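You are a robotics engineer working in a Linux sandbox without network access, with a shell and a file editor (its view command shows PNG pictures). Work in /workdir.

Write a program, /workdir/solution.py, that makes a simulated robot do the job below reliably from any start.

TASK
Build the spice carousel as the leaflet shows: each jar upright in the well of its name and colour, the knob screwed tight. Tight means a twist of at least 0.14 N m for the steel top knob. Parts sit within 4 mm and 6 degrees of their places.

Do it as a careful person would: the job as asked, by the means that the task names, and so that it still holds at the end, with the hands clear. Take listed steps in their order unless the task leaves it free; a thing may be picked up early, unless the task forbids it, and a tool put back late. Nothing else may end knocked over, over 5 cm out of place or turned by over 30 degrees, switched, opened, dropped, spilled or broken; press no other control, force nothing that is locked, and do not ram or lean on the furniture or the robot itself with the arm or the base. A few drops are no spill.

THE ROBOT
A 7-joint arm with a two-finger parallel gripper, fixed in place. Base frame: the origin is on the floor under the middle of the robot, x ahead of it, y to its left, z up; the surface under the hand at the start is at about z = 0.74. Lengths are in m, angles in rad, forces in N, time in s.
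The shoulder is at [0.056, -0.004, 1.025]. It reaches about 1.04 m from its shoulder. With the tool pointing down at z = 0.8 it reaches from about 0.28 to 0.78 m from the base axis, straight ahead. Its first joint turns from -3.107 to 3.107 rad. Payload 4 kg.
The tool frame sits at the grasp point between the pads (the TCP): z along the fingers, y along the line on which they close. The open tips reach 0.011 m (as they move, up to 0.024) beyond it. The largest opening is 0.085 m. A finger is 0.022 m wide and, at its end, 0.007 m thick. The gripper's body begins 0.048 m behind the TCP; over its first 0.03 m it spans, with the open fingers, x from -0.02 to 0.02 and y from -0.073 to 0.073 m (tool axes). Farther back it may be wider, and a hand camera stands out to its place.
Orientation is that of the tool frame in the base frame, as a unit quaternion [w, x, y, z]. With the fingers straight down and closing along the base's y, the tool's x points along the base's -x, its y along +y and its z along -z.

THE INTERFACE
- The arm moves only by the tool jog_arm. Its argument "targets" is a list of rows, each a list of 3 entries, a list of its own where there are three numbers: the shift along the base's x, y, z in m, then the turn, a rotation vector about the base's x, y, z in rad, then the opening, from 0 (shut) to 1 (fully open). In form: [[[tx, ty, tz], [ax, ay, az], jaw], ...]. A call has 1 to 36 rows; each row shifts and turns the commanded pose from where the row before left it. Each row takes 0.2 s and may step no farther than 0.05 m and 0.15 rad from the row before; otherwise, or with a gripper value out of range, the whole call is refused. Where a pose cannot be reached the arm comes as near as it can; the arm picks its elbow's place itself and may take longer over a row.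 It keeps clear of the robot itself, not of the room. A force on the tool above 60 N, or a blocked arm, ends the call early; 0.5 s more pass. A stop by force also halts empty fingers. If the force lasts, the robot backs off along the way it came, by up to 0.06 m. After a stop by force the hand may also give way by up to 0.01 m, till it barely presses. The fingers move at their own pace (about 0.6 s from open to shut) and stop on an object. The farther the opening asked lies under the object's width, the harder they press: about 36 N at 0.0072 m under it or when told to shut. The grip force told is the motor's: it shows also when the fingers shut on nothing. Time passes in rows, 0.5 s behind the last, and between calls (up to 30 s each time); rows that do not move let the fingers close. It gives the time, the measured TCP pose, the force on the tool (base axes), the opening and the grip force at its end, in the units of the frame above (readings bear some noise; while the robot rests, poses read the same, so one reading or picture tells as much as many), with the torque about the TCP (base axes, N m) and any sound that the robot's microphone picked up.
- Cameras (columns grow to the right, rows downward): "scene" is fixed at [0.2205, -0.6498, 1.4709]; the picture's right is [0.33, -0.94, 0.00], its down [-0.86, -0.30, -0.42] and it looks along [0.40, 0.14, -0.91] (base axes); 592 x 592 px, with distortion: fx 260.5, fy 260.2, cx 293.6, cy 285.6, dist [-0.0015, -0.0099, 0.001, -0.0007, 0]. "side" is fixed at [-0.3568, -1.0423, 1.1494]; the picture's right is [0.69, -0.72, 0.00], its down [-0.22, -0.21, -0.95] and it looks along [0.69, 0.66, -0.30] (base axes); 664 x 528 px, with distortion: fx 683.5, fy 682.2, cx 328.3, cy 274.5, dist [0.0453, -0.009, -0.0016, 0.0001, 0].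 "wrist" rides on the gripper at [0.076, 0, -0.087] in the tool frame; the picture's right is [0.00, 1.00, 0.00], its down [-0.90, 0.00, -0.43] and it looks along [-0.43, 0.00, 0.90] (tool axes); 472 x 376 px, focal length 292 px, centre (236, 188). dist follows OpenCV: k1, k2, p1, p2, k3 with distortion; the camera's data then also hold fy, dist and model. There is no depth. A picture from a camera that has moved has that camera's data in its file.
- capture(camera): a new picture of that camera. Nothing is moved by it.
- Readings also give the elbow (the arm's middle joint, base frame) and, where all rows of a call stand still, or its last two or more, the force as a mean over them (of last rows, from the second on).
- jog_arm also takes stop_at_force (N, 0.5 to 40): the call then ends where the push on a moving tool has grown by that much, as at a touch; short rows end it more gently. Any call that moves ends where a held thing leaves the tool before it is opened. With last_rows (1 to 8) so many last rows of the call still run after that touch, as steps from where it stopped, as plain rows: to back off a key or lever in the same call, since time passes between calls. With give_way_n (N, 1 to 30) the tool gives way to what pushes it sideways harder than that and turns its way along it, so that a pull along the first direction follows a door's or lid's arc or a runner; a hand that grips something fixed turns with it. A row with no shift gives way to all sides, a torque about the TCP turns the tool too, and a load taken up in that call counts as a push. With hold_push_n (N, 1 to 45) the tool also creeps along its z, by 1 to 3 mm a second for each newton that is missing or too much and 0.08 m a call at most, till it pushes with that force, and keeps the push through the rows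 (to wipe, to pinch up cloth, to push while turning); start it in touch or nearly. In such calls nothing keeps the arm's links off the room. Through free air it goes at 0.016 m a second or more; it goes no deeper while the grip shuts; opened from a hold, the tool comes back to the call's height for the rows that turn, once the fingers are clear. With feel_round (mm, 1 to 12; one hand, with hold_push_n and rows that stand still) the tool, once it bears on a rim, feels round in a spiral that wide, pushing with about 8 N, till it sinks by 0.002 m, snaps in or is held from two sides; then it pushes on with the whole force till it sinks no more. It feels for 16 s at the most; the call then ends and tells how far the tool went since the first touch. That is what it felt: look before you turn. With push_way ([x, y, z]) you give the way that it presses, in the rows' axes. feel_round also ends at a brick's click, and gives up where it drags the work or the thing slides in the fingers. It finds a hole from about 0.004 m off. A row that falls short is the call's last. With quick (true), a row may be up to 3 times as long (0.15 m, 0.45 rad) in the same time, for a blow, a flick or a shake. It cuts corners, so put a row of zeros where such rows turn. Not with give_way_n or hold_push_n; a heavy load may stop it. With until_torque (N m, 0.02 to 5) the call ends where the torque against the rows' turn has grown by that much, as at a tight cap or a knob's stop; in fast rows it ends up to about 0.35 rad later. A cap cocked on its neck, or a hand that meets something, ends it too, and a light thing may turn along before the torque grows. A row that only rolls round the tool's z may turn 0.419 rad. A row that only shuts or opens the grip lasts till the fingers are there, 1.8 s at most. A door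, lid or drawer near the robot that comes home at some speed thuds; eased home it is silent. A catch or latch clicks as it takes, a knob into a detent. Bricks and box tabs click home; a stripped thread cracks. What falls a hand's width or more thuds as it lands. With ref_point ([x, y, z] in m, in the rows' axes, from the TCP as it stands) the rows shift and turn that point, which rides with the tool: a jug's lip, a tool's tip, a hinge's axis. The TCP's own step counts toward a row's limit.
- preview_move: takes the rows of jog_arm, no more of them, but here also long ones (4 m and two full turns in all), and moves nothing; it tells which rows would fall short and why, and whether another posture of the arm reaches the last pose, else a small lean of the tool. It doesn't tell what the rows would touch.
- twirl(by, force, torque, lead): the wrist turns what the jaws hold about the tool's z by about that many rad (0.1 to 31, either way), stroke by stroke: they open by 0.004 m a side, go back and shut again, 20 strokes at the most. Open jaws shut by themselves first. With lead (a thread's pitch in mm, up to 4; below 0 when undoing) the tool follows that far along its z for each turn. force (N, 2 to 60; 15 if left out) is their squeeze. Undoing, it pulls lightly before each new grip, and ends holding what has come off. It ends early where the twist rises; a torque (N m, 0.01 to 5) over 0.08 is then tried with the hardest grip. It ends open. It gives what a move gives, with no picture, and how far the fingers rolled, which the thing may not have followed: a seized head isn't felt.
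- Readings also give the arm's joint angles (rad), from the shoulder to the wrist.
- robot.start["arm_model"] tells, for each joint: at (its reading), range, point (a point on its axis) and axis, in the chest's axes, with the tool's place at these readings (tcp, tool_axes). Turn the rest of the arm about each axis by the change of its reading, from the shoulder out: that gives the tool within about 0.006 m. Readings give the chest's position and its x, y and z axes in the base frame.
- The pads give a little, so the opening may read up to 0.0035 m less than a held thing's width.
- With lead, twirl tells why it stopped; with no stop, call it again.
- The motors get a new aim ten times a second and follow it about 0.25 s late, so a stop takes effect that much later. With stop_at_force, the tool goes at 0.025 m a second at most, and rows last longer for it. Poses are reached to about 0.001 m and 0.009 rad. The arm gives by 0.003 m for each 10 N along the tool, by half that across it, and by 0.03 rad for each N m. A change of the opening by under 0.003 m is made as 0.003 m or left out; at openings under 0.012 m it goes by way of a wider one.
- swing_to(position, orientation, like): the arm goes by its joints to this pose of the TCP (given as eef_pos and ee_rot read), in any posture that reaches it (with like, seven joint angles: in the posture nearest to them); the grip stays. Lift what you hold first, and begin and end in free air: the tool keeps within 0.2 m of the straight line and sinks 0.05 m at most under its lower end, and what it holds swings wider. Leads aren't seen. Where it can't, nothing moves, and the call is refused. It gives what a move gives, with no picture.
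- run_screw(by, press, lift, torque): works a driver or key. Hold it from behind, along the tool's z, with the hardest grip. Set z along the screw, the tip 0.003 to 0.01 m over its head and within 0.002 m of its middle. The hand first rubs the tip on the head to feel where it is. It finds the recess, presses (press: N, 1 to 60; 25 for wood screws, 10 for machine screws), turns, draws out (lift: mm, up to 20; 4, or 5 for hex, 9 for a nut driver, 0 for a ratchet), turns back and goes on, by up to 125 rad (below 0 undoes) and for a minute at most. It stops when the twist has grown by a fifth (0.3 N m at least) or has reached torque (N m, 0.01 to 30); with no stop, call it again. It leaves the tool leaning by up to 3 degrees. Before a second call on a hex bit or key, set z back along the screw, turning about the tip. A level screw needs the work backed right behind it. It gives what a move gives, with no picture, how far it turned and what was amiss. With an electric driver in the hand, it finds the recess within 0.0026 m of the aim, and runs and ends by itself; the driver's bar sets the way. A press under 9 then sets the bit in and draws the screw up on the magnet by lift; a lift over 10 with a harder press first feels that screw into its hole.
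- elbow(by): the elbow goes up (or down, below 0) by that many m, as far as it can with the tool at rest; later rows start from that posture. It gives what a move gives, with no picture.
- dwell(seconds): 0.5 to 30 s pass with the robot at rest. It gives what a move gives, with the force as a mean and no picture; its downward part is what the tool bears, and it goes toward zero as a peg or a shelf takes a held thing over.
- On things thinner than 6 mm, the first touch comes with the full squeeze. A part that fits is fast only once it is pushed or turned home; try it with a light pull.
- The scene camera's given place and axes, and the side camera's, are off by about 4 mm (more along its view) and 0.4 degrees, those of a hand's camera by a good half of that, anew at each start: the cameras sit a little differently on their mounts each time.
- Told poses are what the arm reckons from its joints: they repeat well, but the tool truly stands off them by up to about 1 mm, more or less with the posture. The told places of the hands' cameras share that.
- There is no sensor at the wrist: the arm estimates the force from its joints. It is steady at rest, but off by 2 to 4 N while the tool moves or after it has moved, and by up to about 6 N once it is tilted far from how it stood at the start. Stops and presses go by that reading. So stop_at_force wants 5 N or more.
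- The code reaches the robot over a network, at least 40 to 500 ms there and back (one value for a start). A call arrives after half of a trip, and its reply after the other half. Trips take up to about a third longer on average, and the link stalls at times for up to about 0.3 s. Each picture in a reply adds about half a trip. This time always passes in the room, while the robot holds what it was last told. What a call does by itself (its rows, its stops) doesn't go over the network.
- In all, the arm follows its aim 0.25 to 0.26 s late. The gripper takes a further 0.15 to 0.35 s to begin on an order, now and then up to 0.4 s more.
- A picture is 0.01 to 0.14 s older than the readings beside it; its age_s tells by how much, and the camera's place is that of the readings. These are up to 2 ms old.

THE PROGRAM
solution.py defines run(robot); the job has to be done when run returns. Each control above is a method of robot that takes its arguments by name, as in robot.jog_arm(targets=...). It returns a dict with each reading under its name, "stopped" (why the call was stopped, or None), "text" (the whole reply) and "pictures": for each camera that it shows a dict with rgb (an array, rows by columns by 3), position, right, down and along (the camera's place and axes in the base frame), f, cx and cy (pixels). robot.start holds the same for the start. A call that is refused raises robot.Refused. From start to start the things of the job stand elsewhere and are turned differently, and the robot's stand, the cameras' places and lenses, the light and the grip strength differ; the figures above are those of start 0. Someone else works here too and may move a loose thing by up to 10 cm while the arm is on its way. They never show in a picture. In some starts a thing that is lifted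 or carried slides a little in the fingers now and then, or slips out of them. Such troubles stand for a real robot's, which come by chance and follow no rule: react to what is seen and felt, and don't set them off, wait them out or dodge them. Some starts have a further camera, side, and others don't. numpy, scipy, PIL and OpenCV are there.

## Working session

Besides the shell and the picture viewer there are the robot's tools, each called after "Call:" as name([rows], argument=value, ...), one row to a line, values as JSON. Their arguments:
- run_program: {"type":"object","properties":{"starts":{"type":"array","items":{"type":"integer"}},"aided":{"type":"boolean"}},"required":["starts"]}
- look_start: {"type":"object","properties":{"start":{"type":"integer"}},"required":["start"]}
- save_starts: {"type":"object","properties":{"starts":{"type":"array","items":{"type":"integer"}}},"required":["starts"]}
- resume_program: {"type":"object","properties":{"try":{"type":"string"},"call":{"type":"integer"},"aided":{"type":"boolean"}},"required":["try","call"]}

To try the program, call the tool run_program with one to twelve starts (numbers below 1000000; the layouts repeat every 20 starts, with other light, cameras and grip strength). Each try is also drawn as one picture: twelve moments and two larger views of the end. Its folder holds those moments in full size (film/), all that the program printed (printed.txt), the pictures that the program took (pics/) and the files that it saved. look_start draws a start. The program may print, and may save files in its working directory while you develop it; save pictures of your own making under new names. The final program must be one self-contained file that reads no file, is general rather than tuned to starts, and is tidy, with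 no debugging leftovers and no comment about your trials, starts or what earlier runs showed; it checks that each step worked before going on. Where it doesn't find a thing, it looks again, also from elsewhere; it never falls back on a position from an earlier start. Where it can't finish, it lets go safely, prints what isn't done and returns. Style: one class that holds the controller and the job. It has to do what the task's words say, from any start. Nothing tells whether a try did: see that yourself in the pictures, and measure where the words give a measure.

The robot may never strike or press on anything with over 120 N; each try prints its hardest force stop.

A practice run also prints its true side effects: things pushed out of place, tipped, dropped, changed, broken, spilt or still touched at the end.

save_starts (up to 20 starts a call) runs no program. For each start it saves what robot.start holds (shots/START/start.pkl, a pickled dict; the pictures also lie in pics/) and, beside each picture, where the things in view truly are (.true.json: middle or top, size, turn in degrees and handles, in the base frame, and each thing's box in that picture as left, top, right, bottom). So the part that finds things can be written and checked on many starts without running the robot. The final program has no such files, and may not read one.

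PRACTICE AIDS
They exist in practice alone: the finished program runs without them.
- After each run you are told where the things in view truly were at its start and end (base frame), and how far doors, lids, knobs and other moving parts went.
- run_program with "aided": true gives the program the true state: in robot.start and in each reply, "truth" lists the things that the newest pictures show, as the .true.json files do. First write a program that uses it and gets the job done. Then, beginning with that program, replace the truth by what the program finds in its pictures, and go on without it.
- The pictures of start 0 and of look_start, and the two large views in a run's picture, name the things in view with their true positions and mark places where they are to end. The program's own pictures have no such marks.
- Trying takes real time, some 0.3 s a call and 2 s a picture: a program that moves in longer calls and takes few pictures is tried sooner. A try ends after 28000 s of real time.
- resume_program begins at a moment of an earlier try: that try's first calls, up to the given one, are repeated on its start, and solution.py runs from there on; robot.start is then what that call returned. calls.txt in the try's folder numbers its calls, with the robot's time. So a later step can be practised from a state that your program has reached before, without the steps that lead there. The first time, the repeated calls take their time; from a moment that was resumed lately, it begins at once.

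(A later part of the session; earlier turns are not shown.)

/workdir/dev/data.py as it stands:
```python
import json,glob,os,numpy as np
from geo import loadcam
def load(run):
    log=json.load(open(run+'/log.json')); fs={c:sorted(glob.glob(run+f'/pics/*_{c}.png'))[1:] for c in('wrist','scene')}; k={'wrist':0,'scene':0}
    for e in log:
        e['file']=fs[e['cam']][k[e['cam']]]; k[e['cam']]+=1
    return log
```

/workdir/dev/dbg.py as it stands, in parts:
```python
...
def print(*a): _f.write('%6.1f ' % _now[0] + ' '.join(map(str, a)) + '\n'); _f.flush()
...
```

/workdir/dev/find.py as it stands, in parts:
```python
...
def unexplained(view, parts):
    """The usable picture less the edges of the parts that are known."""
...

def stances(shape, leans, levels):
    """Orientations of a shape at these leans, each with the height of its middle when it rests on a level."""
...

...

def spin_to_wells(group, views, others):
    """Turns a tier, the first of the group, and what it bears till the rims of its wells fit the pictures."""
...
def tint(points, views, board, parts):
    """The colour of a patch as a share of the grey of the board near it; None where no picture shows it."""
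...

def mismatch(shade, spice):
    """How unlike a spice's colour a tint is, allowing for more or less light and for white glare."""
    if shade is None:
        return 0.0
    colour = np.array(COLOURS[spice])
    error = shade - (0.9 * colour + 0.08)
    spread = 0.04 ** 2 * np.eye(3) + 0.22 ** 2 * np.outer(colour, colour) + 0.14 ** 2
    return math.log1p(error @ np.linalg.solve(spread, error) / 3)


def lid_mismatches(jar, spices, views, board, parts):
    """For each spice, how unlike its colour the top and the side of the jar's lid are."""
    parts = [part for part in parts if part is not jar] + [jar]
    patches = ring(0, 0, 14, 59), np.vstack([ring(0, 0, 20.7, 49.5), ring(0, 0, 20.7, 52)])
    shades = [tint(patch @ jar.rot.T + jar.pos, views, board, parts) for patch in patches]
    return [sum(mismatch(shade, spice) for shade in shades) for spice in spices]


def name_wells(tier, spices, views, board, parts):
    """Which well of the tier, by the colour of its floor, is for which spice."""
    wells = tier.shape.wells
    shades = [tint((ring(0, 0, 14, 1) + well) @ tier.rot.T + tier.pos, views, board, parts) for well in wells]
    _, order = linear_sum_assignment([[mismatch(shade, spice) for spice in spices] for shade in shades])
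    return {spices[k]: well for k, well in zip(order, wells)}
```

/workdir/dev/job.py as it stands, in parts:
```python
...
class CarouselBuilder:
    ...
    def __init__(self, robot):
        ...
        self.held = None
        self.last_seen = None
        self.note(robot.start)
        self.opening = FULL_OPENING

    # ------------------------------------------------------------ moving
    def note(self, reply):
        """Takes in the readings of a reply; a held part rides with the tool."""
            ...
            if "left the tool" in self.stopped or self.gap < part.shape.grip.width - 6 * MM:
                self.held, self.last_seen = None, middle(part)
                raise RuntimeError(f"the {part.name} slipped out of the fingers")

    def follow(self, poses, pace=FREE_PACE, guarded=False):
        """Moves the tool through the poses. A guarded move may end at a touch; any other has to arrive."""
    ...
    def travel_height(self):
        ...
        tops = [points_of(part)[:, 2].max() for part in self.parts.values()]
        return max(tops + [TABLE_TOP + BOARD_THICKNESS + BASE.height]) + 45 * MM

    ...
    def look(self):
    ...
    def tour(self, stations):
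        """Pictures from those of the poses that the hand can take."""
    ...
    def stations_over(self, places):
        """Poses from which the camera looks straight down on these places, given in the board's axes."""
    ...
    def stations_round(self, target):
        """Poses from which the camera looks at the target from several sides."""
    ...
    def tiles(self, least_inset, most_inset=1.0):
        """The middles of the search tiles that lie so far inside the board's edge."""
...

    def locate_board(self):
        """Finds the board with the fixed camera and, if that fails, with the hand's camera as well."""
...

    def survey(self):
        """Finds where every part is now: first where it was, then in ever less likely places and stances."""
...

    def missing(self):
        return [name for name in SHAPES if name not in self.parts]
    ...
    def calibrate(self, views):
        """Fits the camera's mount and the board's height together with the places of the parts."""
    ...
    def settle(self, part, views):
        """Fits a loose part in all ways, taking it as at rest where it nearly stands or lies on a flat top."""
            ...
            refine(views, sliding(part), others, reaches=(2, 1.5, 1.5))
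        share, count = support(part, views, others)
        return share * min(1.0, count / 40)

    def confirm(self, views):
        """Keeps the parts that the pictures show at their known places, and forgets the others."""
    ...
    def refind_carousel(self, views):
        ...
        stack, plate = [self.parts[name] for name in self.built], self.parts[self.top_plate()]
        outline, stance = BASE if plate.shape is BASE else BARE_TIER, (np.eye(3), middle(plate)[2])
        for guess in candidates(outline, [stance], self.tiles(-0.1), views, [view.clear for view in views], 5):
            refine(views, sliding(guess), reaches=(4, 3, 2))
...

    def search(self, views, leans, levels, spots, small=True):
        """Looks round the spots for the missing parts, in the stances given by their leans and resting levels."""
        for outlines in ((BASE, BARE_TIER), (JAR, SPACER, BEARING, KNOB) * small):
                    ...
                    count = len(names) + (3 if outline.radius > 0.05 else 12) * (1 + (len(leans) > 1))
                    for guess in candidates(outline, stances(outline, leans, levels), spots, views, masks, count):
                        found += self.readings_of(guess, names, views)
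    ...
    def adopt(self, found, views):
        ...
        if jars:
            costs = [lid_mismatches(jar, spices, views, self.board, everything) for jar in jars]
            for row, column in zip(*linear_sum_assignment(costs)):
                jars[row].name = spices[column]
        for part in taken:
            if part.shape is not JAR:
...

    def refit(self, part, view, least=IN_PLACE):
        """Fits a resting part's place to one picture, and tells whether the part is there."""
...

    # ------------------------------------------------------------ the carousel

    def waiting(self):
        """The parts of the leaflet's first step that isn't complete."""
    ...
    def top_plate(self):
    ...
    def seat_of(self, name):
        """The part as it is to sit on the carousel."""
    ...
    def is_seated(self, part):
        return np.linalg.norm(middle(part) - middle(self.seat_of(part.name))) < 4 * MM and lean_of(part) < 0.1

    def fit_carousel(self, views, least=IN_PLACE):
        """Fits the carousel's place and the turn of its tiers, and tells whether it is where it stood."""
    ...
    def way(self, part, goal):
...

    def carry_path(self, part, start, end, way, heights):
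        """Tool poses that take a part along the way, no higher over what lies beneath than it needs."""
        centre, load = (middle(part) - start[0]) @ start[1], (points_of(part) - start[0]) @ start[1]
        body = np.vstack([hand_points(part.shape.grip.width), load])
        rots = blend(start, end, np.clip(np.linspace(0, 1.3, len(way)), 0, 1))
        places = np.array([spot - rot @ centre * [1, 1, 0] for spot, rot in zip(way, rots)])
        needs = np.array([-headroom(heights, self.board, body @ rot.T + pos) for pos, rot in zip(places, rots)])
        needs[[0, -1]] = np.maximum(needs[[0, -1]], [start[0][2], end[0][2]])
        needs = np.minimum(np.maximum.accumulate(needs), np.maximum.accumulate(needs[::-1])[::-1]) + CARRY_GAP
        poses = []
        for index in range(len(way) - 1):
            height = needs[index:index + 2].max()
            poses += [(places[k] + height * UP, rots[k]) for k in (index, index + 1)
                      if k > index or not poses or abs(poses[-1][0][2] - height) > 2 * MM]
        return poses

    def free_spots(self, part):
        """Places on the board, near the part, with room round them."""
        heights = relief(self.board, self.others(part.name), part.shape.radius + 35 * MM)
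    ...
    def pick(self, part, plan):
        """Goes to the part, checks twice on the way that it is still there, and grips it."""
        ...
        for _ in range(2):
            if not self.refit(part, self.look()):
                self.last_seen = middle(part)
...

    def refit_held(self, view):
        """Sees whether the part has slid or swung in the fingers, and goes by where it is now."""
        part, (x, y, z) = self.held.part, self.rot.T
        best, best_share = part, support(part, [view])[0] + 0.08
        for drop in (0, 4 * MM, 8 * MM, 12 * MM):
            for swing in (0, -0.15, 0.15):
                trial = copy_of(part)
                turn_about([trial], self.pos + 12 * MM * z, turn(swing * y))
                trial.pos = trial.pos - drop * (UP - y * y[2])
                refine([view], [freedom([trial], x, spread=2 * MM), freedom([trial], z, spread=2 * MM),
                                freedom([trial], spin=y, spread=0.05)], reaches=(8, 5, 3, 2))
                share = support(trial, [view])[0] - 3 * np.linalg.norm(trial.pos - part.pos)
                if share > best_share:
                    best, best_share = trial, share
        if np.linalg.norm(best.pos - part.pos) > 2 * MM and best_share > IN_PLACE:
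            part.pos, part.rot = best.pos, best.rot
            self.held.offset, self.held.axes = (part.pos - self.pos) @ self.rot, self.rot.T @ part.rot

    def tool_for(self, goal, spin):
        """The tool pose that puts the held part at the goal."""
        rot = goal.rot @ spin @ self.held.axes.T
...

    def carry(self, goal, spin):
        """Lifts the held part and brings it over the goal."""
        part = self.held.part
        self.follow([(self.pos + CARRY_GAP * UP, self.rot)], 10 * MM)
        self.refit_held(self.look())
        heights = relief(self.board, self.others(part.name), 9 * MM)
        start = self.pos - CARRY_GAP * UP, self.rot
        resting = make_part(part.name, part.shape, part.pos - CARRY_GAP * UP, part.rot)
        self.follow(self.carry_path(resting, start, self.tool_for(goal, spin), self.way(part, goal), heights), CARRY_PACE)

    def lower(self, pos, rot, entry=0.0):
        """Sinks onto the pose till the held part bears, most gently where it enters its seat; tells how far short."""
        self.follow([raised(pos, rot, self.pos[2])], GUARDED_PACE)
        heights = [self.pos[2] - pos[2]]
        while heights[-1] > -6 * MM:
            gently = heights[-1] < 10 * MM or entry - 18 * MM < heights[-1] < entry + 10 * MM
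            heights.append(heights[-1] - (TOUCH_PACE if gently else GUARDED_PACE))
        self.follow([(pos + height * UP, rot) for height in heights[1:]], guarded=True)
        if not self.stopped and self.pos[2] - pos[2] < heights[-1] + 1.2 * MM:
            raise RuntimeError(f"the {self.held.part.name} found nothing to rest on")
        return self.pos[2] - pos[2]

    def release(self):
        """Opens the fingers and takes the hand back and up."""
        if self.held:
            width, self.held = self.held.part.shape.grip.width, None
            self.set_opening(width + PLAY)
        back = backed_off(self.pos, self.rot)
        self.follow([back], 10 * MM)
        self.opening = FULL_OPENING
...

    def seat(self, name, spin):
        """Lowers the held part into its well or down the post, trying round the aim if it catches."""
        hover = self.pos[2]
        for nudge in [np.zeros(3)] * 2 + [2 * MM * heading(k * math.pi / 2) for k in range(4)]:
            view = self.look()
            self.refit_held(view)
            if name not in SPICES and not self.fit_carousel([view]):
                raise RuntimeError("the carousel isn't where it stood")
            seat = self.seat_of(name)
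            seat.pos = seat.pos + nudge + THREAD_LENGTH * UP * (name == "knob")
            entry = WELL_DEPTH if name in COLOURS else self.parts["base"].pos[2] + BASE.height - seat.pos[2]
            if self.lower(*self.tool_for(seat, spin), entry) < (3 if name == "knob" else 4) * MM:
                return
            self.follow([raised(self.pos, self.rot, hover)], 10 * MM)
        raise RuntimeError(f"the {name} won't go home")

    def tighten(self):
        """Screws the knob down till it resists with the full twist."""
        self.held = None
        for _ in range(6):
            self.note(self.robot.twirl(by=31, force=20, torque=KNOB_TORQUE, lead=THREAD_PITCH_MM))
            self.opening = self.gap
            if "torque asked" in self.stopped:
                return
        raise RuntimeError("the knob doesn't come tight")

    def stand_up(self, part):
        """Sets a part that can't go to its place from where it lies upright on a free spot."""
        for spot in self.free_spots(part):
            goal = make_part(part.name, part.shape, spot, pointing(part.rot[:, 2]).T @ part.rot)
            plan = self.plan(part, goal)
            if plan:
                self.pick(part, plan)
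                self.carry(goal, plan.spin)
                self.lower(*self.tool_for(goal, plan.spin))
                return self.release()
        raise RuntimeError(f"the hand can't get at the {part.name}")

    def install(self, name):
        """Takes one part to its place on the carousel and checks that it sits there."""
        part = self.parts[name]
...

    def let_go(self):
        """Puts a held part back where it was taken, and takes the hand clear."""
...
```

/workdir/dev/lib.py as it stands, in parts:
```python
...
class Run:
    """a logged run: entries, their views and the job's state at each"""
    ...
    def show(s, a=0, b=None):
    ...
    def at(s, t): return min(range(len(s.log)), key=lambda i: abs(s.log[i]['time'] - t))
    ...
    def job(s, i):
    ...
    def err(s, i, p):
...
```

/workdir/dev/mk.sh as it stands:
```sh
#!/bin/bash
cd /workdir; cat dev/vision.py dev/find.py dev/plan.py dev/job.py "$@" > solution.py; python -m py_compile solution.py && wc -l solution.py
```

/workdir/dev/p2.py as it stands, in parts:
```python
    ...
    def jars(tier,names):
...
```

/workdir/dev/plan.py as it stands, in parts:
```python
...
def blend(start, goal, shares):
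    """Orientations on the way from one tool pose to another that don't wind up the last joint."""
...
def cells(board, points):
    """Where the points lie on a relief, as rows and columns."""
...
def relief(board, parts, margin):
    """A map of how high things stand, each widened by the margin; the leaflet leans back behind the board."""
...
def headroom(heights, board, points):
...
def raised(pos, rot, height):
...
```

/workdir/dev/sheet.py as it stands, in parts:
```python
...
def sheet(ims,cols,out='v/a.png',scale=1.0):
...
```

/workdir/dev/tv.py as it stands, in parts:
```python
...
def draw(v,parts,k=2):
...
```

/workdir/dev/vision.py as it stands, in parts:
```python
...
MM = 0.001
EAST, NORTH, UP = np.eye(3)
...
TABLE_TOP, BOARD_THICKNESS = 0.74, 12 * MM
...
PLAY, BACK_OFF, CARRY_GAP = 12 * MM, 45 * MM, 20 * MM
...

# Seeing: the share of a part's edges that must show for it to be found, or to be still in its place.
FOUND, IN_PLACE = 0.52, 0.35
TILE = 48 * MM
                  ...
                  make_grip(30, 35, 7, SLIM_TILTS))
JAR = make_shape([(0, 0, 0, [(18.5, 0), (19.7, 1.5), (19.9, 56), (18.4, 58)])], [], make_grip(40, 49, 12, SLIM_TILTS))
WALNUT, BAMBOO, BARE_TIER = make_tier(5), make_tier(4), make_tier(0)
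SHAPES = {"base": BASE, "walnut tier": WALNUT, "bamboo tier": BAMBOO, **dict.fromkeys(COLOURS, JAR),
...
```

```bash
cd /workdir; cp -r dev /tmp/dev_007; python3 - <<'EOF'
def sub(p, *pairs):
    s=open(p).read()
    for a,b in pairs:
        assert s.count(a)==1,(p,s.count(a),a)
        s=s.replace(a,b)
    open(p,'w').write(s)
def between(p,a,b,new):
    s=open(p).read(); i=s.index(a); k=s.index(b,i); open(p,'w').write(s[:i]+new+s[k:])

sub('dev/vision.py',
 ("""# Seeing: the share of a part's edges that must show for it to be found, or to be still in its place.
FOUND, IN_PLACE = 0.52, 0.35""","""# Seeing: the share of a part's edges that must show for it to be found, or to be still in its place.
FOUND, IN_PLACE = 0.48, 0.35"""))

between('dev/find.py','def stances(','def spin_to_wells(','''def stances(shape, leans):
    """Orientations of a shape at these leans, each with the height of its middle over what it rests on."""
    slim = shape.height > 2 * shape.radius
    for lean in leans:
        if slim or lean < 0.7:
            count = 1 + int(math.sin(lean) * (16 if slim else 20))
            sweep = math.pi if lean > 1.5 and shape is not KNOB else 2 * math.pi
            rise = shape.height / 2 * math.cos(lean) + shape.radius * math.sin(lean)
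            yield from ((turn(lean * heading(sweep * k / count)), rise) for k in range(count))


def candidates(shape, postures, spots, views, masks, count):
    """The likeliest poses of a shape that rests round the spots, among the given stances."""
    offsets, found = square(TILE / 2, 3 * MM), []
    for rot, rise in postures:
        for spot in spots:
            part = make_part("", shape, spot + rise * UP - rot[:, 2] * shape.height / 2, rot)
            scores = scan(part, views, offsets, masks)
            part.pos = part.pos + offsets[scores.argmax()]
            found.append((scores.max(), part))
    chosen = []
    for _, part in sorted(found, key=lambda item: -item[0]):
        ends = [(part.pos - one.pos, middle(part) - middle(one)) for one in chosen]
        if len(chosen) < count and all(np.abs(shift).max() > 8 * MM for shift in ends):
            chosen.append(part)
    return chosen


''')
between('dev/find.py','def mismatch(','def name_wells(','''def mismatch(shade, spice):
    """How unlike a spice's colour a tint is, allowing for more or less light and for white glare."""
    if shade is None:
        return 0.7
    colour = np.array(COLOURS[spice])
    error = shade - (0.9 * colour + 0.08)
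    spread = 0.04 ** 2 * np.eye(3) + 0.22 ** 2 * np.outer(colour, colour) + 0.14 ** 2
    return math.log1p(error @ np.linalg.solve(spread, error) / 3)


def lid_mismatches(jar, spices, views, board, others):
    """For each spice, how unlike its colour the top and the side of the jar's lid are."""
    patches = ring(0, 0, 14, 59), np.vstack([ring(0, 0, 20.7, 49.5), ring(0, 0, 20.7, 52)])
    shades = [tint(patch @ jar.rot.T + jar.pos, views, board, [*others, jar]) for patch in patches]
    return [sum(mismatch(shade, spice) for shade in shades) for spice in spices]


def name_jars(jars, spices, views, board, parts):
    """Names the jars by the colours of their lids, which also tell which end of a lying jar is its top."""
    readings = [[jar, flipped(jar)] if lean_of(jar) > 0.9 else [jar] * 2 for jar in jars]
    costs = np.array([[lid_mismatches(one, spices, views, board, [part for part in parts if part is not jar])
                       for one in pair] for jar, pair in zip(jars, readings)])
    for row, column in zip(*linear_sum_assignment(costs.min(1))):
        jars[row].name, best = spices[column], readings[row][costs[row, :, column].argmin()]
        jars[row].pos, jars[row].rot = best.pos, best.rot


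''')

J='dev/job.py'
sub(J,
 ("""        self.last_seen = None
        self.note(robot.start)""","""        self.last_seen = None
        self.alarms = []
        self.tight = False
        self.note(robot.start)"""),
 ("""                self.held, self.last_seen = None, middle(part)
                raise""","""                self.held, self.last_seen = None, middle(self.parts.pop(part.name))
                raise"""),
 ("""        return max(tops + [TABLE_TOP + BOARD_THICKNESS + BASE.height]) + 45 * MM""",
  """        return max(tops + [TABLE_TOP + BOARD_THICKNESS + BASE.height]) + (80 if self.missing() else 45) * MM"""),
 ("""    def locate_board(self):""",'''    def perches(self, centre):
        """The tiles round the centre, each at every height up to the top of what stands there."""
        tops, level = relief(self.board, self.parts.values(), TILE), self.board.pos[2]
        return [spot + rise * UP for spot in self.tiles(-TILE) if flat_distance(spot, centre) < 0.15
                for rise in np.arange(0, min(max(tops[cells(self.board, spot)] - level, 0), 0.13) + 5 * MM, 10 * MM)]

    def locate_board(self):'''))
between(J,'    def survey(self):','    def missing(self):','''    def overview(self):
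        """Pictures of the whole board from above, with one from over the carousel."""
        places = [(x, 0.05) for x in np.linspace(0.4, -0.4, 6)]
        if "base" in self.parts:
            x, y, _ = (self.parts["base"].pos - self.board.pos) @ self.board.rot
            places.append((x, y + 0.03))
        return self.tour(self.stations_over(sorted(places, reverse=True)))

    def first_overview(self):
        """Finds the board and what stands on it, and calibrates the hand's camera on the way."""
        self.board = self.locate_board()
        views = self.overview()
        refine(views, sliding(self.board), reaches=(16, 10, 6, 3, 2))
        self.search(views, (0,), self.tiles(0), small=False)
        views += self.tour(self.stations_round(self.board.pos))
        self.calibrate(views)
        self.search(views, (0,), self.tiles(-TILE / 2))
        self.calibrate(views)
        return views

    def survey(self):
        """Finds where every part is now: first where it was, then in ever less likely places and stances."""
        views = self.overview() if self.mount.any() else self.first_overview()
        self.confirm(views)
        self.search(views, (0,), self.tiles(-TILE / 2))
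        if self.missing():
            centre = self.board.pos if self.last_seen is None else np.r_[self.last_seen[:2], self.board.pos[2] + 0.03]
            views += self.tour(self.stations_round(centre))
            self.search(views, (0, 0.25, 0.55, 0.9, 1.25, math.pi / 2), self.perches(centre))
            self.search(views, (0, math.pi / 2), self.tiles(-TILE / 2))
        if self.missing():
            beside = [(-0.55, 0.08), (-0.3, -0.08), (0, -0.08), (0.3, -0.08), (0.55, 0.08)]
            views += self.tour(self.stations_over(beside))
            self.search(views, (0, math.pi / 2), self.tiles(-0.2, 0) - BOARD_THICKNESS * UP)
        if self.missing():
            raise RuntimeError("not to be found: " + ", ".join(self.missing()))
        self.built += [name for name in self.waiting() if self.is_seated(self.parts[name])]

''')
sub(J,
 ("""        share, count = support(part, views, others)
        return share * min(1.0, count / 40)""","""        return evidence(part, views, others)"""),
 ("""        outline, stance = BASE if plate.shape is BASE else BARE_TIER, (np.eye(3), middle(plate)[2])
""","""        outline = BASE if plate.shape is BASE else BARE_TIER
        stance = np.eye(3), middle(plate)[2] - self.board.pos[2]
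"""),
 ('''    def search(self, views, leans, levels, spots, small=True):
        """Looks round the spots for the missing parts, in the stances given by their leans and resting levels."""''',
  '''    def search(self, views, leans, spots, small=True):
        """Looks for the missing parts, resting round the spots at any of these leans."""'''),
 ("stances(outline, leans, levels)","stances(outline, leans)"),
 ("""            costs = [lid_mismatches(jar, spices, views, self.board, everything) for jar in jars]
            for row, column in zip(*linear_sum_assignment(costs)):
                jars[row].name = spices[column]
""","""            name_jars(jars, spices, views, self.board, everything)
"""),
 ("""        return np.linalg.norm(middle(part) - middle(self.seat_of(part.name))) < 4 * MM and lean_of(part) < 0.1""",
  """        in_place = np.linalg.norm(middle(part) - middle(self.seat_of(part.name))) < 4 * MM and lean_of(part) < 0.1
        return in_place and (self.tight or part.name != "knob")"""))
between(J,'    def refit(self, part, view','    # ------------------------------------------------------------ the carousel','''    def refit(self, part, view):
        """Fits a resting part's place to one picture, and tells whether the part is there."""
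        others = self.others(part.name)
        refine([view], sliding(part, 5 * MM), others, reaches=(7, 5, 3, 2, 1.5))
        return support(part, [view], others)[0] > FOUND

    def is_gone(self, part, view):
        """Whether the picture has the part's place in plain view and doesn't show the part there."""
        trial, others = copy_of(part), self.others(part.name)
        refine([view], sliding(trial, 1.5 * MM), others, reaches=(2.5, 1.5))
        share, count = support(trial, [view], others)
        return count > 30 and share < IN_PLACE

    def inspect(self):
        """A picture, once it is seen from it how the held part sits and that nothing else has been moved."""
        view = self.look()
        if self.held:
            self.refit_held(view)
        for name, part in self.parts.items():
            loose = name not in self.built and not (self.held and part is self.held.part)
            if (loose or name == self.top_plate()) and self.alarms.count(name) < 2 and self.is_gone(part, view):
                self.alarms.append(name)
                self.last_seen = middle(part)
                raise RuntimeError(f"the {name} has been moved")
        return view

''')
between(J,'    def carry_path(','    def free_spots(','''    def carry_path(self, part, start, end, way, heights):
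        """Tool poses that take a part along the way: low over the bare board, and up well before anything high."""
        centre, load = (middle(part) - start[0]) @ start[1], (points_of(part) - start[0]) @ start[1]
        body = np.vstack([hand_points(part.shape.grip.width), load])
        rots = blend(start, end, np.clip(np.linspace(0, 1.3, len(way)), 0, 1))
        places = np.array([spot - rot @ centre * [1, 1, 0] for spot, rot in zip(way, rots)])
        needs = np.array([-headroom(heights, self.board, body @ rot.T + pos) for pos, rot in zip(places, rots)])
        needs[[0, -1]] = np.maximum(needs[[0, -1]], [start[0][2], end[0][2]])
        poses, height = [], needs[0]
        for index in range(len(way) - 1):
            if needs[index:index + 3].max() > height + 3 * MM:
                height = needs[index:index + 20].max()
            height = min(height, needs[index:].max())
            poses += [(places[k] + (height + CARRY_GAP) * UP, rots[k]) for k in (index, index + 1)
                      if k > index or not poses or abs(poses[-1][0][2] - height - CARRY_GAP) > 2 * MM]
        return poses

''')
sub(J,("if not self.refit(part, self.look()):","if not self.refit(part, self.inspect()):"))
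between(J,'    def refit_held(','    def tool_for(','''    def refit_held(self, view):
        """Sees whether the part has slid or swung in the fingers, and goes by where it is now."""
        part, (x, y, z) = self.held.part, self.rot.T
        trials = []
        for drop in np.arange(5) * 3 * MM:
            for swing in (0, -0.12, 0.12):
                trial = copy_of(part)
                trial.shape = LIDDED_JAR if part.shape is JAR else part.shape
                turn_about([trial], self.pos + 12 * MM * z, turn(swing * y))
                trial.pos = trial.pos - drop * (UP - y * y[2])
                refine([view], [freedom([trial], x, spread=MM), freedom([trial], z, spread=MM),
                                freedom([trial], spin=y, spread=0.03)], reaches=(4, 3, 2, 1.5))
                shift = np.linalg.norm(points_of(trial) - points_of(part), axis=1).max()
                trials.append((support(trial, [view])[0] - min(0.15, 30 * shift), shift, trial))
        merit, shift, best = max(trials, key=lambda item: item[0])
        if shift > 2.5 * MM and merit > IN_PLACE:
            part.pos, part.rot = best.pos, best.rot
            self.held.offset, self.held.axes = (part.pos - self.pos) @ self.rot, self.rot.T @ part.rot

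''')
sub('dev/vision.py',("""JAR = make_shape([(0, 0, 0, [(18.5, 0), (19.7, 1.5), (19.9, 56), (18.4, 58)])], [], make_grip(40, 49, 12, SLIM_TILTS))
""","""JAR_BODY = [(0, 0, 0, [(18.5, 0), (19.7, 1.5), (19.9, 56), (18.4, 58)])]
JAR = make_shape(JAR_BODY, [], make_grip(40, 49, 12, SLIM_TILTS))
LIDDED_JAR = make_shape(JAR_BODY, [(0, 0, 18.2, 58)])
"""))
between(J,'    def carry(','    def release(','''    def carry(self, goal, spin):
        """Lifts the held part and brings it over the goal, with a look after lifting and one from the way's top."""
        part = self.held.part
        self.follow([(self.pos + CARRY_GAP * UP, self.rot)], 10 * MM)
        for to_the_top in (True, False):
            self.inspect()
            lowered = make_part(part.name, part.shape, part.pos - CARRY_GAP * UP, part.rot)
            path = self.carry_path(lowered, (self.pos - CARRY_GAP * UP, self.rot), self.tool_for(goal, spin),
                                   self.way(part, goal), relief(self.board, self.others(part.name), 9 * MM))
            top = np.argmax([pos[2] for pos, _ in path])
            self.follow(path[:top + 1] if to_the_top else path, CARRY_PACE)

    def lower(self, pos, rot, entry=0.0):
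        """Sinks onto the pose till the held part bears, most gently where it enters its seat; tells how far short."""
        self.follow([raised(pos, rot, self.pos[2])], GUARDED_PACE)
        for _ in range(2):
            heights = [self.pos[2] - pos[2]]
            while heights[-1] > -9 * MM:
                gently = heights[-1] < 10 * MM or entry - 18 * MM < heights[-1] < entry + 10 * MM
                heights.append(heights[-1] - (TOUCH_PACE if gently else GUARDED_PACE))
            self.follow([(pos + height * UP, rot) for height in heights[1:]], guarded=True)
            short = self.pos[2] - pos[2]
            if not self.stopped and short < heights[-1] + 1.2 * MM:
                raise RuntimeError(f"the {self.held.part.name} found nothing to rest on")
            if short < 1.5 * MM:
                break
        return short

''')
between(J,'    def seat(self','    def let_go(','''    def seat(self, name, spin):
        """Lowers the held part into its well or down the post, trying round the aim if it catches."""
        hover = self.pos[2]
        for nudge in [np.zeros(3)] * 2 + [2 * MM * heading(k * math.pi / 2) for k in range(4)]:
            view = self.inspect()
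            in_view = support(self.parts[self.top_plate()], [view], self.parts.values())[1] > 100
            if in_view and name not in SPICES and not self.fit_carousel([view]):
                raise RuntimeError("the carousel isn't where it stood")
            seat = self.seat_of(name)
            seat.pos = seat.pos + nudge + THREAD_LENGTH * UP * (name == "knob")
            entry = WELL_DEPTH if name in COLOURS else self.parts["base"].pos[2] + BASE.height - seat.pos[2]
            if self.lower(*self.tool_for(seat, spin), entry) < (2.5 if name == "knob" else 3.5) * MM:
                return
            self.follow([raised(self.pos, self.rot, hover)], 10 * MM)
        raise RuntimeError(f"the {name} won't go home")

    def tighten(self):
        """Screws the knob down till it resists with the full twist."""
        self.held = None
        for _ in range(6):
            self.note(self.robot.twirl(by=31, force=20, torque=KNOB_TORQUE, lead=THREAD_PITCH_MM))
            self.opening, self.tight = self.gap, "torque asked" in self.stopped
            if self.tight:
                return
        raise RuntimeError("the knob doesn't come tight")

    def stand_up(self, part):
        """Sets a part that can't go to its place from where it lies upright on a free spot."""
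        for spot in self.free_spots(part):
            for lying in (part, flipped(part)) if part.shape is SPACER else (part,):
                goal = make_part(part.name, part.shape, spot, pointing(lying.rot[:, 2]).T @ lying.rot)
                plan = self.plan(lying, goal)
                if plan:
                    self.parts[part.name] = lying
                    self.pick(lying, plan)
                    self.carry(goal, plan.spin)
                    self.inspect()
                    self.lower(*self.tool_for(goal, plan.spin))
                    self.last_seen = spot
                    return self.release()
        raise RuntimeError(f"the hand can't get at the {part.name}")

    def install(self, name):
        """Takes one part to its place on the carousel and checks that it sits there."""
        part, seat = self.parts[name], self.seat_of(name)
        plan = lean_of(part) < 0.5 and self.plan(part, seat, upright_tool=name == "knob")
        if not plan:
            self.stand_up(part)
            return self.survey()
        on_its_thread = name == "knob" and np.linalg.norm(part.pos - seat.pos) < THREAD_LENGTH
        self.pick(part, plan)
        if not on_its_thread:
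            self.carry(seat, plan.spin)
            self.seat(name, plan.spin)
        if name == "knob":
            self.tighten()
        self.release()
        view = self.look()
        self.built.append(name)
        if not (self.fit_carousel([view]) and self.refit(part, view) and self.is_seated(part)):
            self.last_seen = middle(self.parts[self.built.pop()])
            raise RuntimeError(f"the {name} isn't seen in its place")

''')
EOF
cat > dev/a5.py <<'EOF'
from lib import *
rng=np.random.default_rng(0); bad=0; N=0; res={}
for rn in sys.argv[1:]:
    R=Run(rn); ref={}
    for i,e in enumerate(R.log):
        if not e['held']: ref={}; continue
        j=R.job(i); v=R.view(i); p=j.held.part
        if not ref: ref=dict(o=j.held.offset,a=j.held.axes)
        P,Q=j.pos+j.rot@ref['o'],j.rot@ref['a']; out=[]
        for k,(d,sw) in enumerate([(0,0),(3,0),(5,0),(8,0),(11,0),(2,.08),(5,-.1),(0,-.15),(7,.13)]):
            p.pos,p.rot=P+d*MM*UP,Q; turn_about([p],j.pos+0.012*j.rot[:,2],turn(sw*j.rot[:,1]))
            j.refit_held(v); dd=(p.pos-P)*1000; le=np.degrees(np.arccos(min(1,p.rot[:,2]@Q[:,2])))
            ok=np.hypot(*dd[:2])<2 and abs(dd[2])<3.3 and le<3; N+=1; bad+=not ok
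            out.append('.' if ok and (k or np.abs(dd).max()<1e-6) else '[%.1f %.1f %.0f]'%(np.hypot(*dd[:2]),dd[2],le))
        if set(out)!={'.'}: print(rn,i,e['held'],' '.join(out))
print(bad,N)
EOF
python3 dev/a5.py 007_start3 007_start16
```

```text
007_start3 23 bearing . . . . [1.6 -0.4 4] [0.7 1.1 5] . [1.0 -1.5 9] [1.1 2.1 7]
007_start3 32 bearing . . [0.1 1.0 6] [0.2 1.0 7] [0.2 1.0 7] . [0.1 0.9 6] [0.1 0.6 7] [0.7 0.4 4]
007_start3 33 bearing . . . [0.1 1.8 6] [0.1 1.8 6] [0.5 0.0 3] [0.1 1.8 5] [0.2 1.5 6] .
007_start3 57 turmeric . . . . . . . [7.1 0.6 9] .
007_start16 22 bearing . . . . . [1.1 2.0 5] . . .
007_start16 23 bearing . . . . . [1.1 2.0 5] . . .
007_start16 43 cayenne . . . . . . . [7.3 0.6 9] .
007_start16 52 sumac . . . . [3.9 1.0 6] . . [7.2 0.5 9] .
21 477
```

```bash
cd /workdir; cat > dev/ed.py <<'EOF'
def sub(p, *pairs):
    p='/workdir/dev/'+p; s=open(p).read()
    for a,b in pairs:
        assert s.count(a)==1,(p,s.count(a),a)
        s=s.replace(a,b)
    open(p,'w').write(s)
def between(p,a,b,new):
    p='/workdir/dev/'+p; s=open(p).read(); i=s.index(a); k=s.index(b,i); open(p,'w').write(s[:i]+new+s[k:])
EOF
cd dev; python3 - <<'EOF'
from ed import *
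sub('job.py',("""        trials = []
        for drop in np.arange(5) * 3 * MM:
            for swing in (0, -0.12, 0.12):""","""        tall, trials = part.shape.height > 20 * MM, []
        for drop in np.arange(5) * 3 * MM:
            for swing in (0, -0.08, 0.08, -0.16, 0.16) if tall else (0,):"""),
("freedom([trial], spin=y, spread=0.03)], reaches","freedom([trial], spin=y, spread=0.03 if tall else 0.002)], reaches"))
EOF
cd ..; python3 dev/a5.py 007_start3 007_start16
```

```text
007_start3 14 bearing . . . . . [1.0 2.0 5] [0.1 2.6 6] [2.3 0.2 9] [1.8 -3.0 7]
007_start3 23 bearing . . . . [0.0 11.0 0] [0.7 1.1 5] [1.1 -0.9 6] [0.9 -1.4 9] [1.0 2.1 7]
007_start3 32 bearing . . . . . [1.1 2.1 5] [0.1 0.8 6] [2.3 0.2 9] [1.2 -0.8 7]
007_start3 33 bearing . . . . . [1.1 2.1 5] [0.2 1.9 6] [0.3 1.7 9] [0.9 -0.7 7]
007_start3 57 turmeric . . . . . . . [7.1 0.6 9] .
007_start16 22 bearing . . . . . [1.1 2.0 5] [0.2 2.6 6] [2.3 0.2 9] [1.9 -3.0 7]
007_start16 23 bearing . . . . . [1.5 -1.0 5] [1.0 5.1 6] [0.0 1.7 9] [1.9 -1.7 7]
007_start16 43 cayenne . . . . . . . [7.3 0.6 9] .
007_start16 52 sumac . . . . [4.8 0.3 7] . . [7.2 0.5 9] .
29 477
```

```bash
cat > /workdir/dev/a6.py <<'EOF'
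from lib import *
R=Run('007_start3')
a=R.at(601.4); R.show(a,a+13)
i0=a+1
j=R.job(i0); vs=[R.view(i) for i in range(i0,i0+11)]
j.built.remove('thyme')
j.confirm(vs[:6]); print(j.missing(), {n:round(evidence(p,vs[:6],j.others(n)),2) for n,p in j.parts.items()})
old=j.adopt
def adopt(found,views):
    print([(round(evidence(p,views,j.parts.values()),2),middle(p).round(3),round(np.degrees(lean_of(p)))) for p in found]); old(found,views)
j.adopt=adopt
import builtins
c=np.array([0.4,-0.42,0.78]); t=time.time()
globals()['FOUND']=0.2
import lib; lib.FOUND=0.25
sp=j.perches(c); print(len(sp))
j.search(vs,(0, 0.25, 0.55, 0.9, 1.25, math.pi / 2),sp); print(time.time()-t, j.missing())
p=j.parts['thyme']; print(R.err(i0+8,p),np.degrees(lean_of(p)),p.rot[:,2], lid_mismatches(p,['thyme'],vs,j.board,j.others('thyme')), lid_mismatches(flipped(p),['thyme'],vs,j.board,j.others('thyme')))
sheet([draw(v,[p],1) for v in vs[2:4]+vs[6:11]],4)
del j.parts['thyme']; t=time.time(); j.search(vs,(0, math.pi / 2),j.tiles(-TILE/2)); print(time.time()-t)
EOF
cd /workdir && python3 dev/a6.py
```

```text
88 601 wrist build/_install/install  10
89 608 wrist f/survey/tour  11
90 610 wrist f/survey/tour  11
91 612 wrist f/survey/tour  11
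92 615 wrist f/survey/tour  11
93 617 wrist f/survey/tour  11
94 619 wrist f/survey/tour  11
95 629 wrist f/survey/tour  10
96 637 wrist f/survey/tour  10
97 646 wrist f/survey/tour  10
98 649 wrist f/survey/tour  10
99 659 wrist f/survey/tour  10
100 695 wrist install/f/pick  10
['thyme'] {'base': np.float64(0.56), 'bamboo tier': np.float64(0.69), 'walnut tier': np.float64(0.7), 'cayenne': np.float64(0.23), 'chili': np.float64(0.14), 'spacer': np.float64(0.0), 'sumac': np.float64(0.13), 'clove': np.float64(0.84), 'pepper': np.float64(0.24), 'juniper': np.float64(0.85), 'salt': np.float64(0.76), 'knob': np.float64(0.69), 'bearing': np.float64(0.0), 'turmeric': np.float64(0.11)}
277
[]
[(np.float64(0.45), array([ 0.473, -0.408,  0.844]), 17), (np.float64(0.45), array([ 0.484, -0.421,  0.861]), 60), (np.float64(0.44), array([ 0.485, -0.498,  0.859]), 52), (np.float64(0.43), array([ 0.402, -0.501,  0.851]), 30), (np.float64(0.4), array([ 0.483, -0.411,  0.852]), 34), (np.float64(0.38), array([ 0.484, -0.413,  0.863]), 51), (np.float64(0.37), array([ 0.495, -0.508,  0.847]), 49), (np.float64(0.37), array([ 0.472, -0.489,  0.881]), 46), (np.float64(0.37), array([ 0.407, -0.507,  0.853]), 49), (np.float64(0.37), array([ 0.479, -0.489,  0.872]), 47), (np.float64(0.36), array([ 0.486, -0.405,  0.858]), 51), (np.float64(0.36), array([ 0.486, -0.493,  0.865]), 38), (np.float64(0.35), array([ 0.488, -0.496,  0.86 ]), 49), (np.float64(0.35), array([ 0.486, -0.411,  0.84 ]), 33), (np.float64(0.34), array([ 0.493, -0.503,  0.851]), 52), (np.float64(0.34), array([ 0.486, -0.418,  0.851]), 51), (np.float64(0.33), array([ 0.477, -0.416,  0.855]), 42), (np.float64(0.32), array([ 0.482, -0.406,  0.845]), 32), (np.float64(0.31), array([ 0.488, -0.499,  0.88 ]), 37), (np.float64(0.29), array([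 0.485, -0.415,  0.851]), 40), (np.float64(0.29), array([ 0.442, -0.577,  0.89 ]), 88), (np.float64(0.27), array([ 0.474, -0.49 ,  0.883]), 36), (np.float64(0.26), array([ 0.477, -0.486,  0.873]), 31)]
240.70398330688477 []
[  2.7 -72.7 -37.8] 30.13417768135214 [-0.4444  0.2336  0.8649] [5.119423394946333] [3.0584625414495337]
[]
[(np.float64(0.32), array([ 0.208, -0.471,  0.767]), 82), (np.float64(0.3), array([ 0.682, -0.403,  0.765]), 91), (np.float64(0.28), array([ 0.713, -0.372,  0.763]), 91), (np.float64(0.25), array([ 0.191, -0.469,  0.769]), 90)]
30.99776268005371
```

```bash
cat > /workdir/dev/a7.py <<'EOF'
from lib import *
R=Run('007_start3')
i0=R.at(601.4)+1
j=R.job(i0); vs=[R.view(i) for i in range(i0,i0+11)]
j.built.remove('thyme'); j.confirm(vs[:6])
c=np.array(R.log[i0+8]['truth']['thyme jar']['centre']); best=[]
for az in np.arange(0,6.28,0.4):
    rot=turn(1.22*heading(az)); p=make_part('thyme',JAR,c-rot[:,2]*0.029,rot); best.append((j.settle(p,vs),az,p))
best.sort(key=lambda x:-x[0]); print([(round(b[0],2),round(b[1],1)) for b in best]); p=best[0][2]
print(R.err(i0+8,p),np.degrees(lean_of(p)),p.rot[:,2],[ (round(support(p,[v],j.others('thyme'))[0],2),support(p,[v],j.others('thyme'))[1]) for v in vs])
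print(lid_mismatches(p,['thyme'],vs,j.board,j.others('thyme')), lid_mismatches(flipped(p),['thyme'],vs,j.board,j.others('thyme')))
pickle.dump(p,open('dev/thyme.pkl','wb'))
ims=[]
for v in vs[2:4]+vs[6:11]:
    m=unexplained(v,j.parts.values()); im=draw(v,[p],1); ims.append(im)
    g=(np.linalg.norm(v.field,axis=2)*m*255).clip(0,255).astype(np.uint8); ims.append(np.dstack([g]*3))
sheet(ims,4)
EOF
cd /workdir && python3 dev/a7.py
```

```text
[(np.float64(0.8), np.float64(0.4)), (np.float64(0.79), np.float64(0.0)), (np.float64(0.34), np.float64(2.8)), (np.float64(0.31), np.float64(3.6)), (np.float64(0.31), np.float64(0.8)), (np.float64(0.31), np.float64(3.2)), (np.float64(0.29), np.float64(4.0)), (np.float64(0.26), np.float64(4.4)), (np.float64(0.26), np.float64(2.4)), (np.float64(0.26), np.float64(6.0)), (np.float64(0.21), np.float64(1.2)), (np.float64(0.2), np.float64(4.8)), (np.float64(0.19), np.float64(1.6)), (np.float64(0.18), np.float64(5.6)), (np.float64(0.18), np.float64(5.2)), (np.float64(0.18), np.float64(2.0))]
[-0.6 -0.3  1.8] 69.77198663452812 [ 0.2186 -0.9125  0.3458] [(np.float64(0.0), np.float64(0.0)), (np.float64(0.0), np.float64(0.0)), (np.float64(0.83), np.float64(92.0)), (np.float64(0.79), np.float64(90.0)), (np.float64(0.0), np.float64(0.0)), (np.float64(0.0), np.float64(0.0)), (np.float64(0.8), np.float64(116.0)), (np.float64(0.69), np.float64(73.0)), (np.float64(0.87), np.float64(116.0)), (np.float64(0.79), np.float64(88.0)), (np.float64(0.76), np.float64(113.0))]
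[2.3197117592837717] [3.530168983724785]
```

View /workdir/v/a.png

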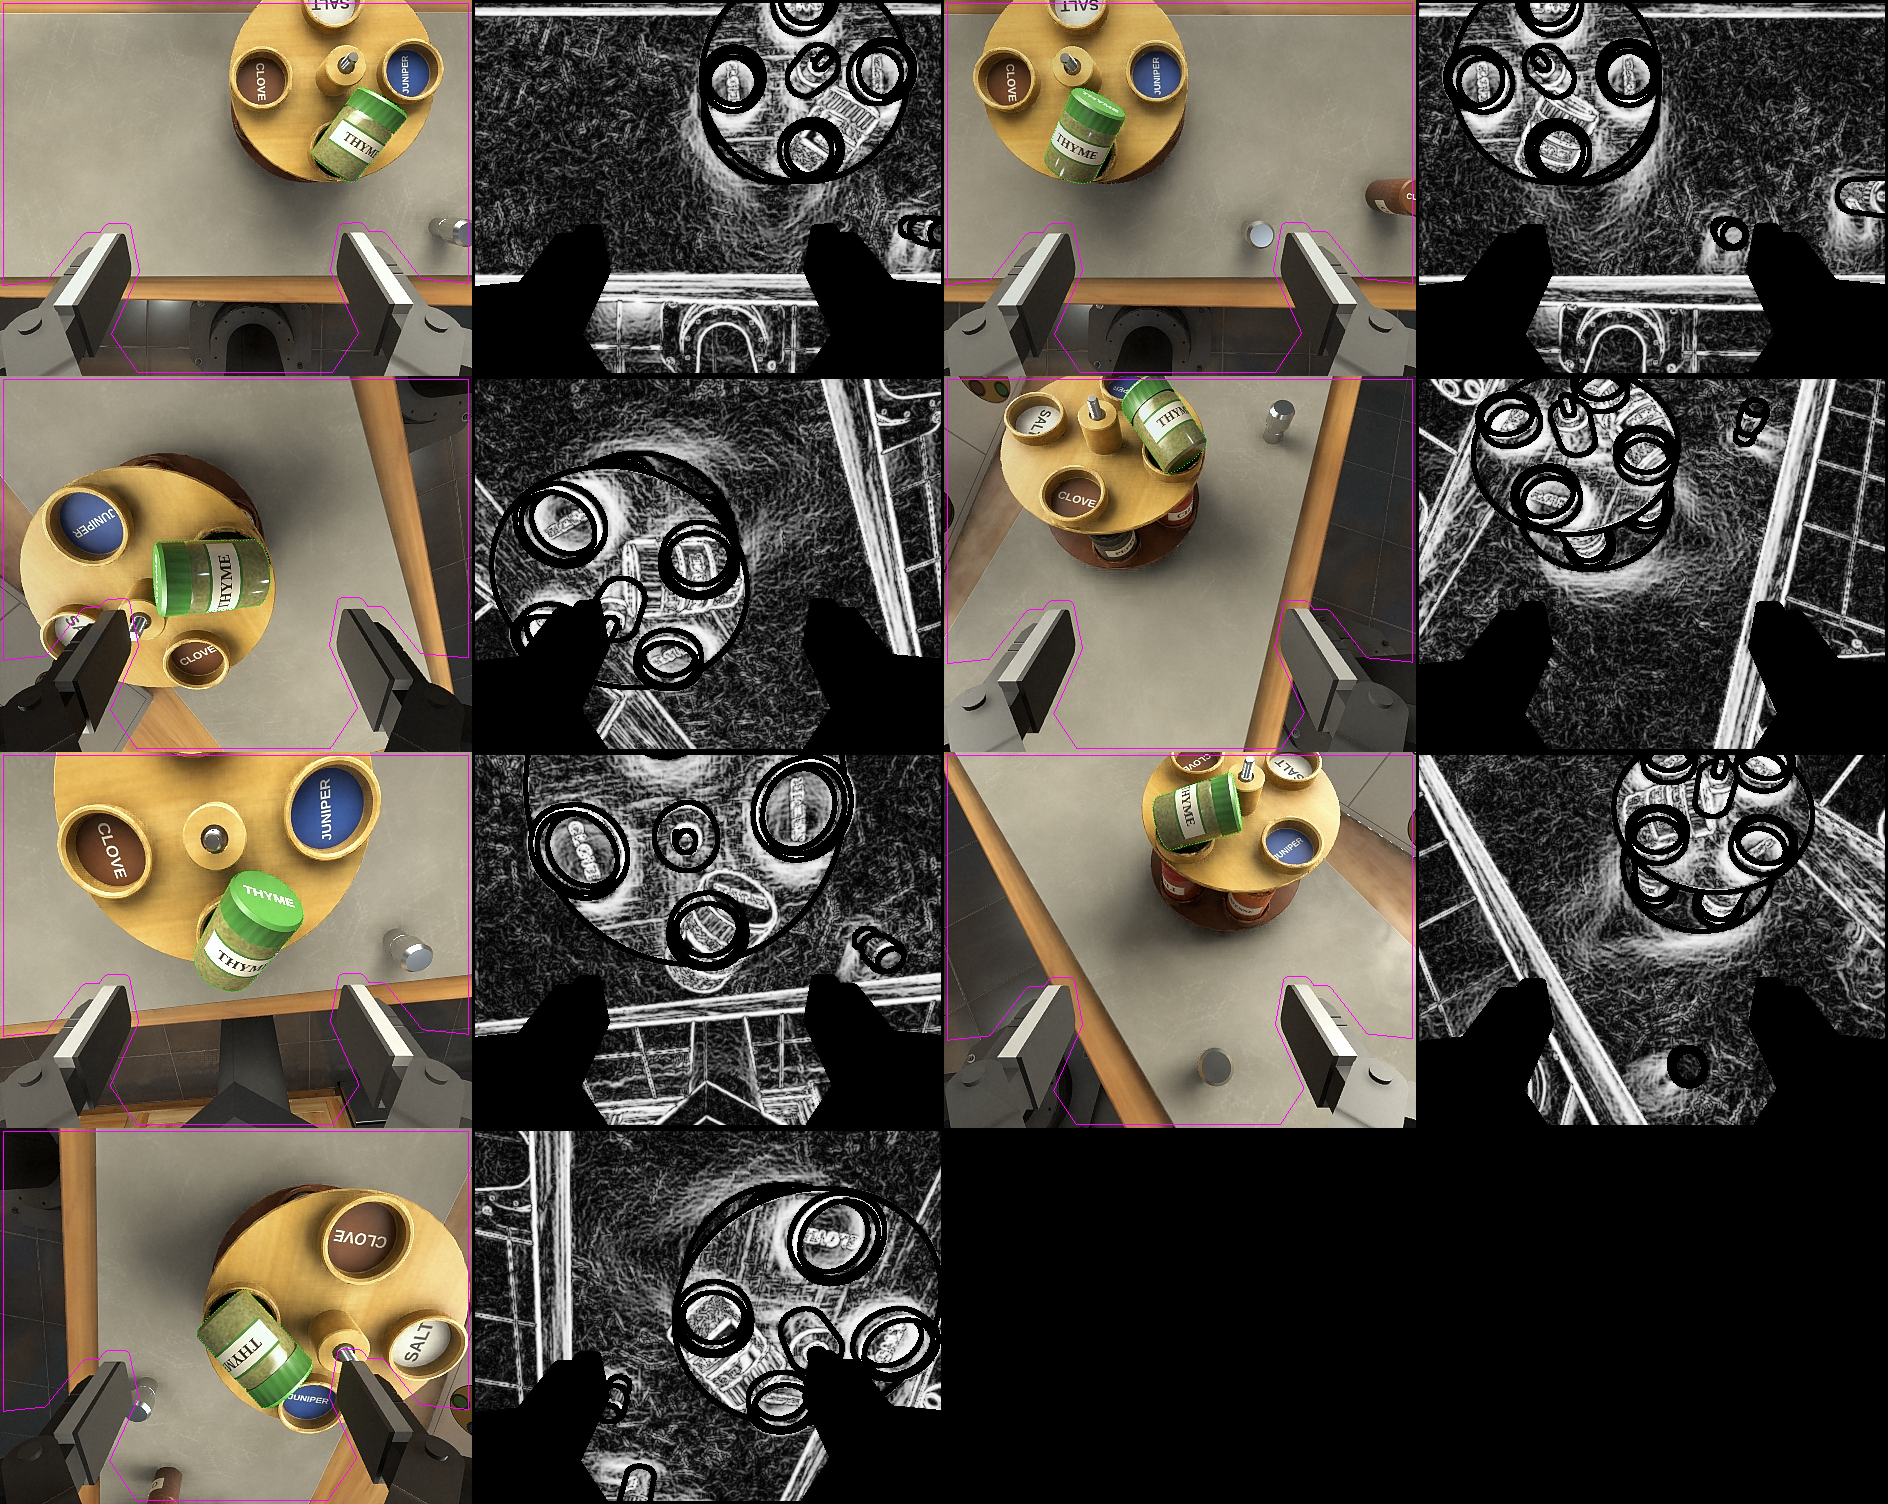

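```bash
cd /workdir; cat > dev/a8.py <<'EOF'
from lib import *
R=Run('007_start3')
i0=R.at(601.4)+1
j=R.job(i0); vs=[R.view(i) for i in range(i0,i0+11)]
j.built.remove('thyme'); j.confirm(vs[:6]); true=pickle.load(open('dev/thyme.pkl','rb'))
ground=relief(j.board,j.parts.values(),-2*MM)
print('rest', -headroom(ground,j.board,points_of(true)))
def fld(v,mask,hp,k,blur):
    im=v.image-cv2.GaussianBlur(v.image,(0,0),hp) if hp else v.image
    gx,gy=cv2.Sobel(im,-1,1,0)/8,cv2.Sobel(im,-1,0,1)/8; power=(gx*gx+gy*gy).sum(2)
    f=np.dstack([(gx*gx-gy*gy).sum(2),2*(gx*gy).sum(2)])/(power+2*(k*v.faint)**2)[:,:,None]
    return cv2.GaussianBlur(f*mask[:,:,None],(0,0),blur)
masks=[unexplained(v,j.parts.values()) for v in vs]
variants=[(0,1,1.2),(0,3,1.2),(2,1,1.2),(2,1,2),(2,2,2),(1.2,1,2),(2,2,3)]
F=[np.stack([fld(v,m,*x) for x in variants],2) for v,m in zip(vs,masks)]
M=[cv2.GaussianBlur(m.astype(np.float32),(0,0),2) for m in masks]
offs=square(TILE/2,4*MM); found=[]; t=time.time()
for rot,_ in stances(JAR,(0,0.25,0.55,0.9,1.25,math.pi/2)):
    for spot in j.tiles(-TILE):
        if flat_distance(spot,[0.42,-0.44])>0.11: continue
        part=make_part('',JAR,spot-rot[:,2]*0.029,rot); P=points_of(part)[::3]+offs[:,None]
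        z=(ground[cells(j.board,P)]-P[...,2]).max(1)
        for sink in (0,0.005,0.010):
            O=offs+(z-sink)[:,None]*UP; mid=np.median(O[:,2]); q=copy_of(part); q.pos=q.pos+mid*UP; O=O-mid*UP
            tot=np.zeros((len(O),len(variants))); cnt=np.zeros(len(O))
            for v,f,m in zip(vs,F,M):
                size=0.02*292/np.linalg.norm(middle(q)-v.pos)
                if (np.abs(project(v,middle(q))-v.centre)>v.centre+size).any(): continue
                pts,n=edges_of(q,v,(),max(1.5,9*size/40)); at=pixels(v,project(v,pts+O[:,None]))
                tot+=np.einsum('mnvk,nk->mv',f[at],doubled(n))/len(n); cnt+=m[at].mean(1)
            sc=tot/(cnt+0.5)[:,None]
            found.append([(sc[:,k].max(),middle(q)+O[sc[:,k].argmax()],rot[:,2]) for k in range(len(variants))])
print(time.time()-t,len(found))
for k,x in enumerate(variants):
    L=sorted((f[k] for f in found),key=lambda f:-f[0])
    r=[(i,round(f[0],2)) for i,f in enumerate(L) if np.linalg.norm(f[1]-middle(true))<0.008 and abs(f[2]@true.rot[:,2])>0.95]
    print(x,'top %.2f'%L[0][0],'20th %.2f'%L[20][0],r[:4])
EOF
python3 dev/a8.py
```

```text
rest 0.010335636130470616
40.563976526260376 3240
(0, 1, 1.2) top 0.35 20th 0.23 [(0, np.float64(0.35)), (1, np.float64(0.33)), (10, np.float64(0.26)), (36, np.float64(0.22))]
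(0, 3, 1.2) top 0.28 20th 0.17 [(0, np.float64(0.28)), (1, np.float64(0.26)), (7, np.float64(0.2)), (19, np.float64(0.17))]
(2, 1, 1.2) top 0.35 20th 0.22 [(0, np.float64(0.35)), (1, np.float64(0.34)), (3, np.float64(0.29)), (15, np.float64(0.24))]
(2, 1, 2) top 0.34 20th 0.21 [(0, np.float64(0.34)), (1, np.float64(0.32)), (3, np.float64(0.28)), (12, np.float64(0.23))]
(2, 2, 2) top 0.27 20th 0.17 [(0, np.float64(0.27)), (1, np.float64(0.26)), (2, np.float64(0.23)), (13, np.float64(0.19))]
(1.2, 1, 2) top 0.29 20th 0.18 [(0, np.float64(0.29)), (1, np.float64(0.27)), (3, np.float64(0.24)), (12, np.float64(0.2))]
(2, 2, 3) top 0.26 20th 0.16 [(0, np.float64(0.26)), (1, np.float64(0.25)), (2, np.float64(0.21)), (11, np.float64(0.18))]
```

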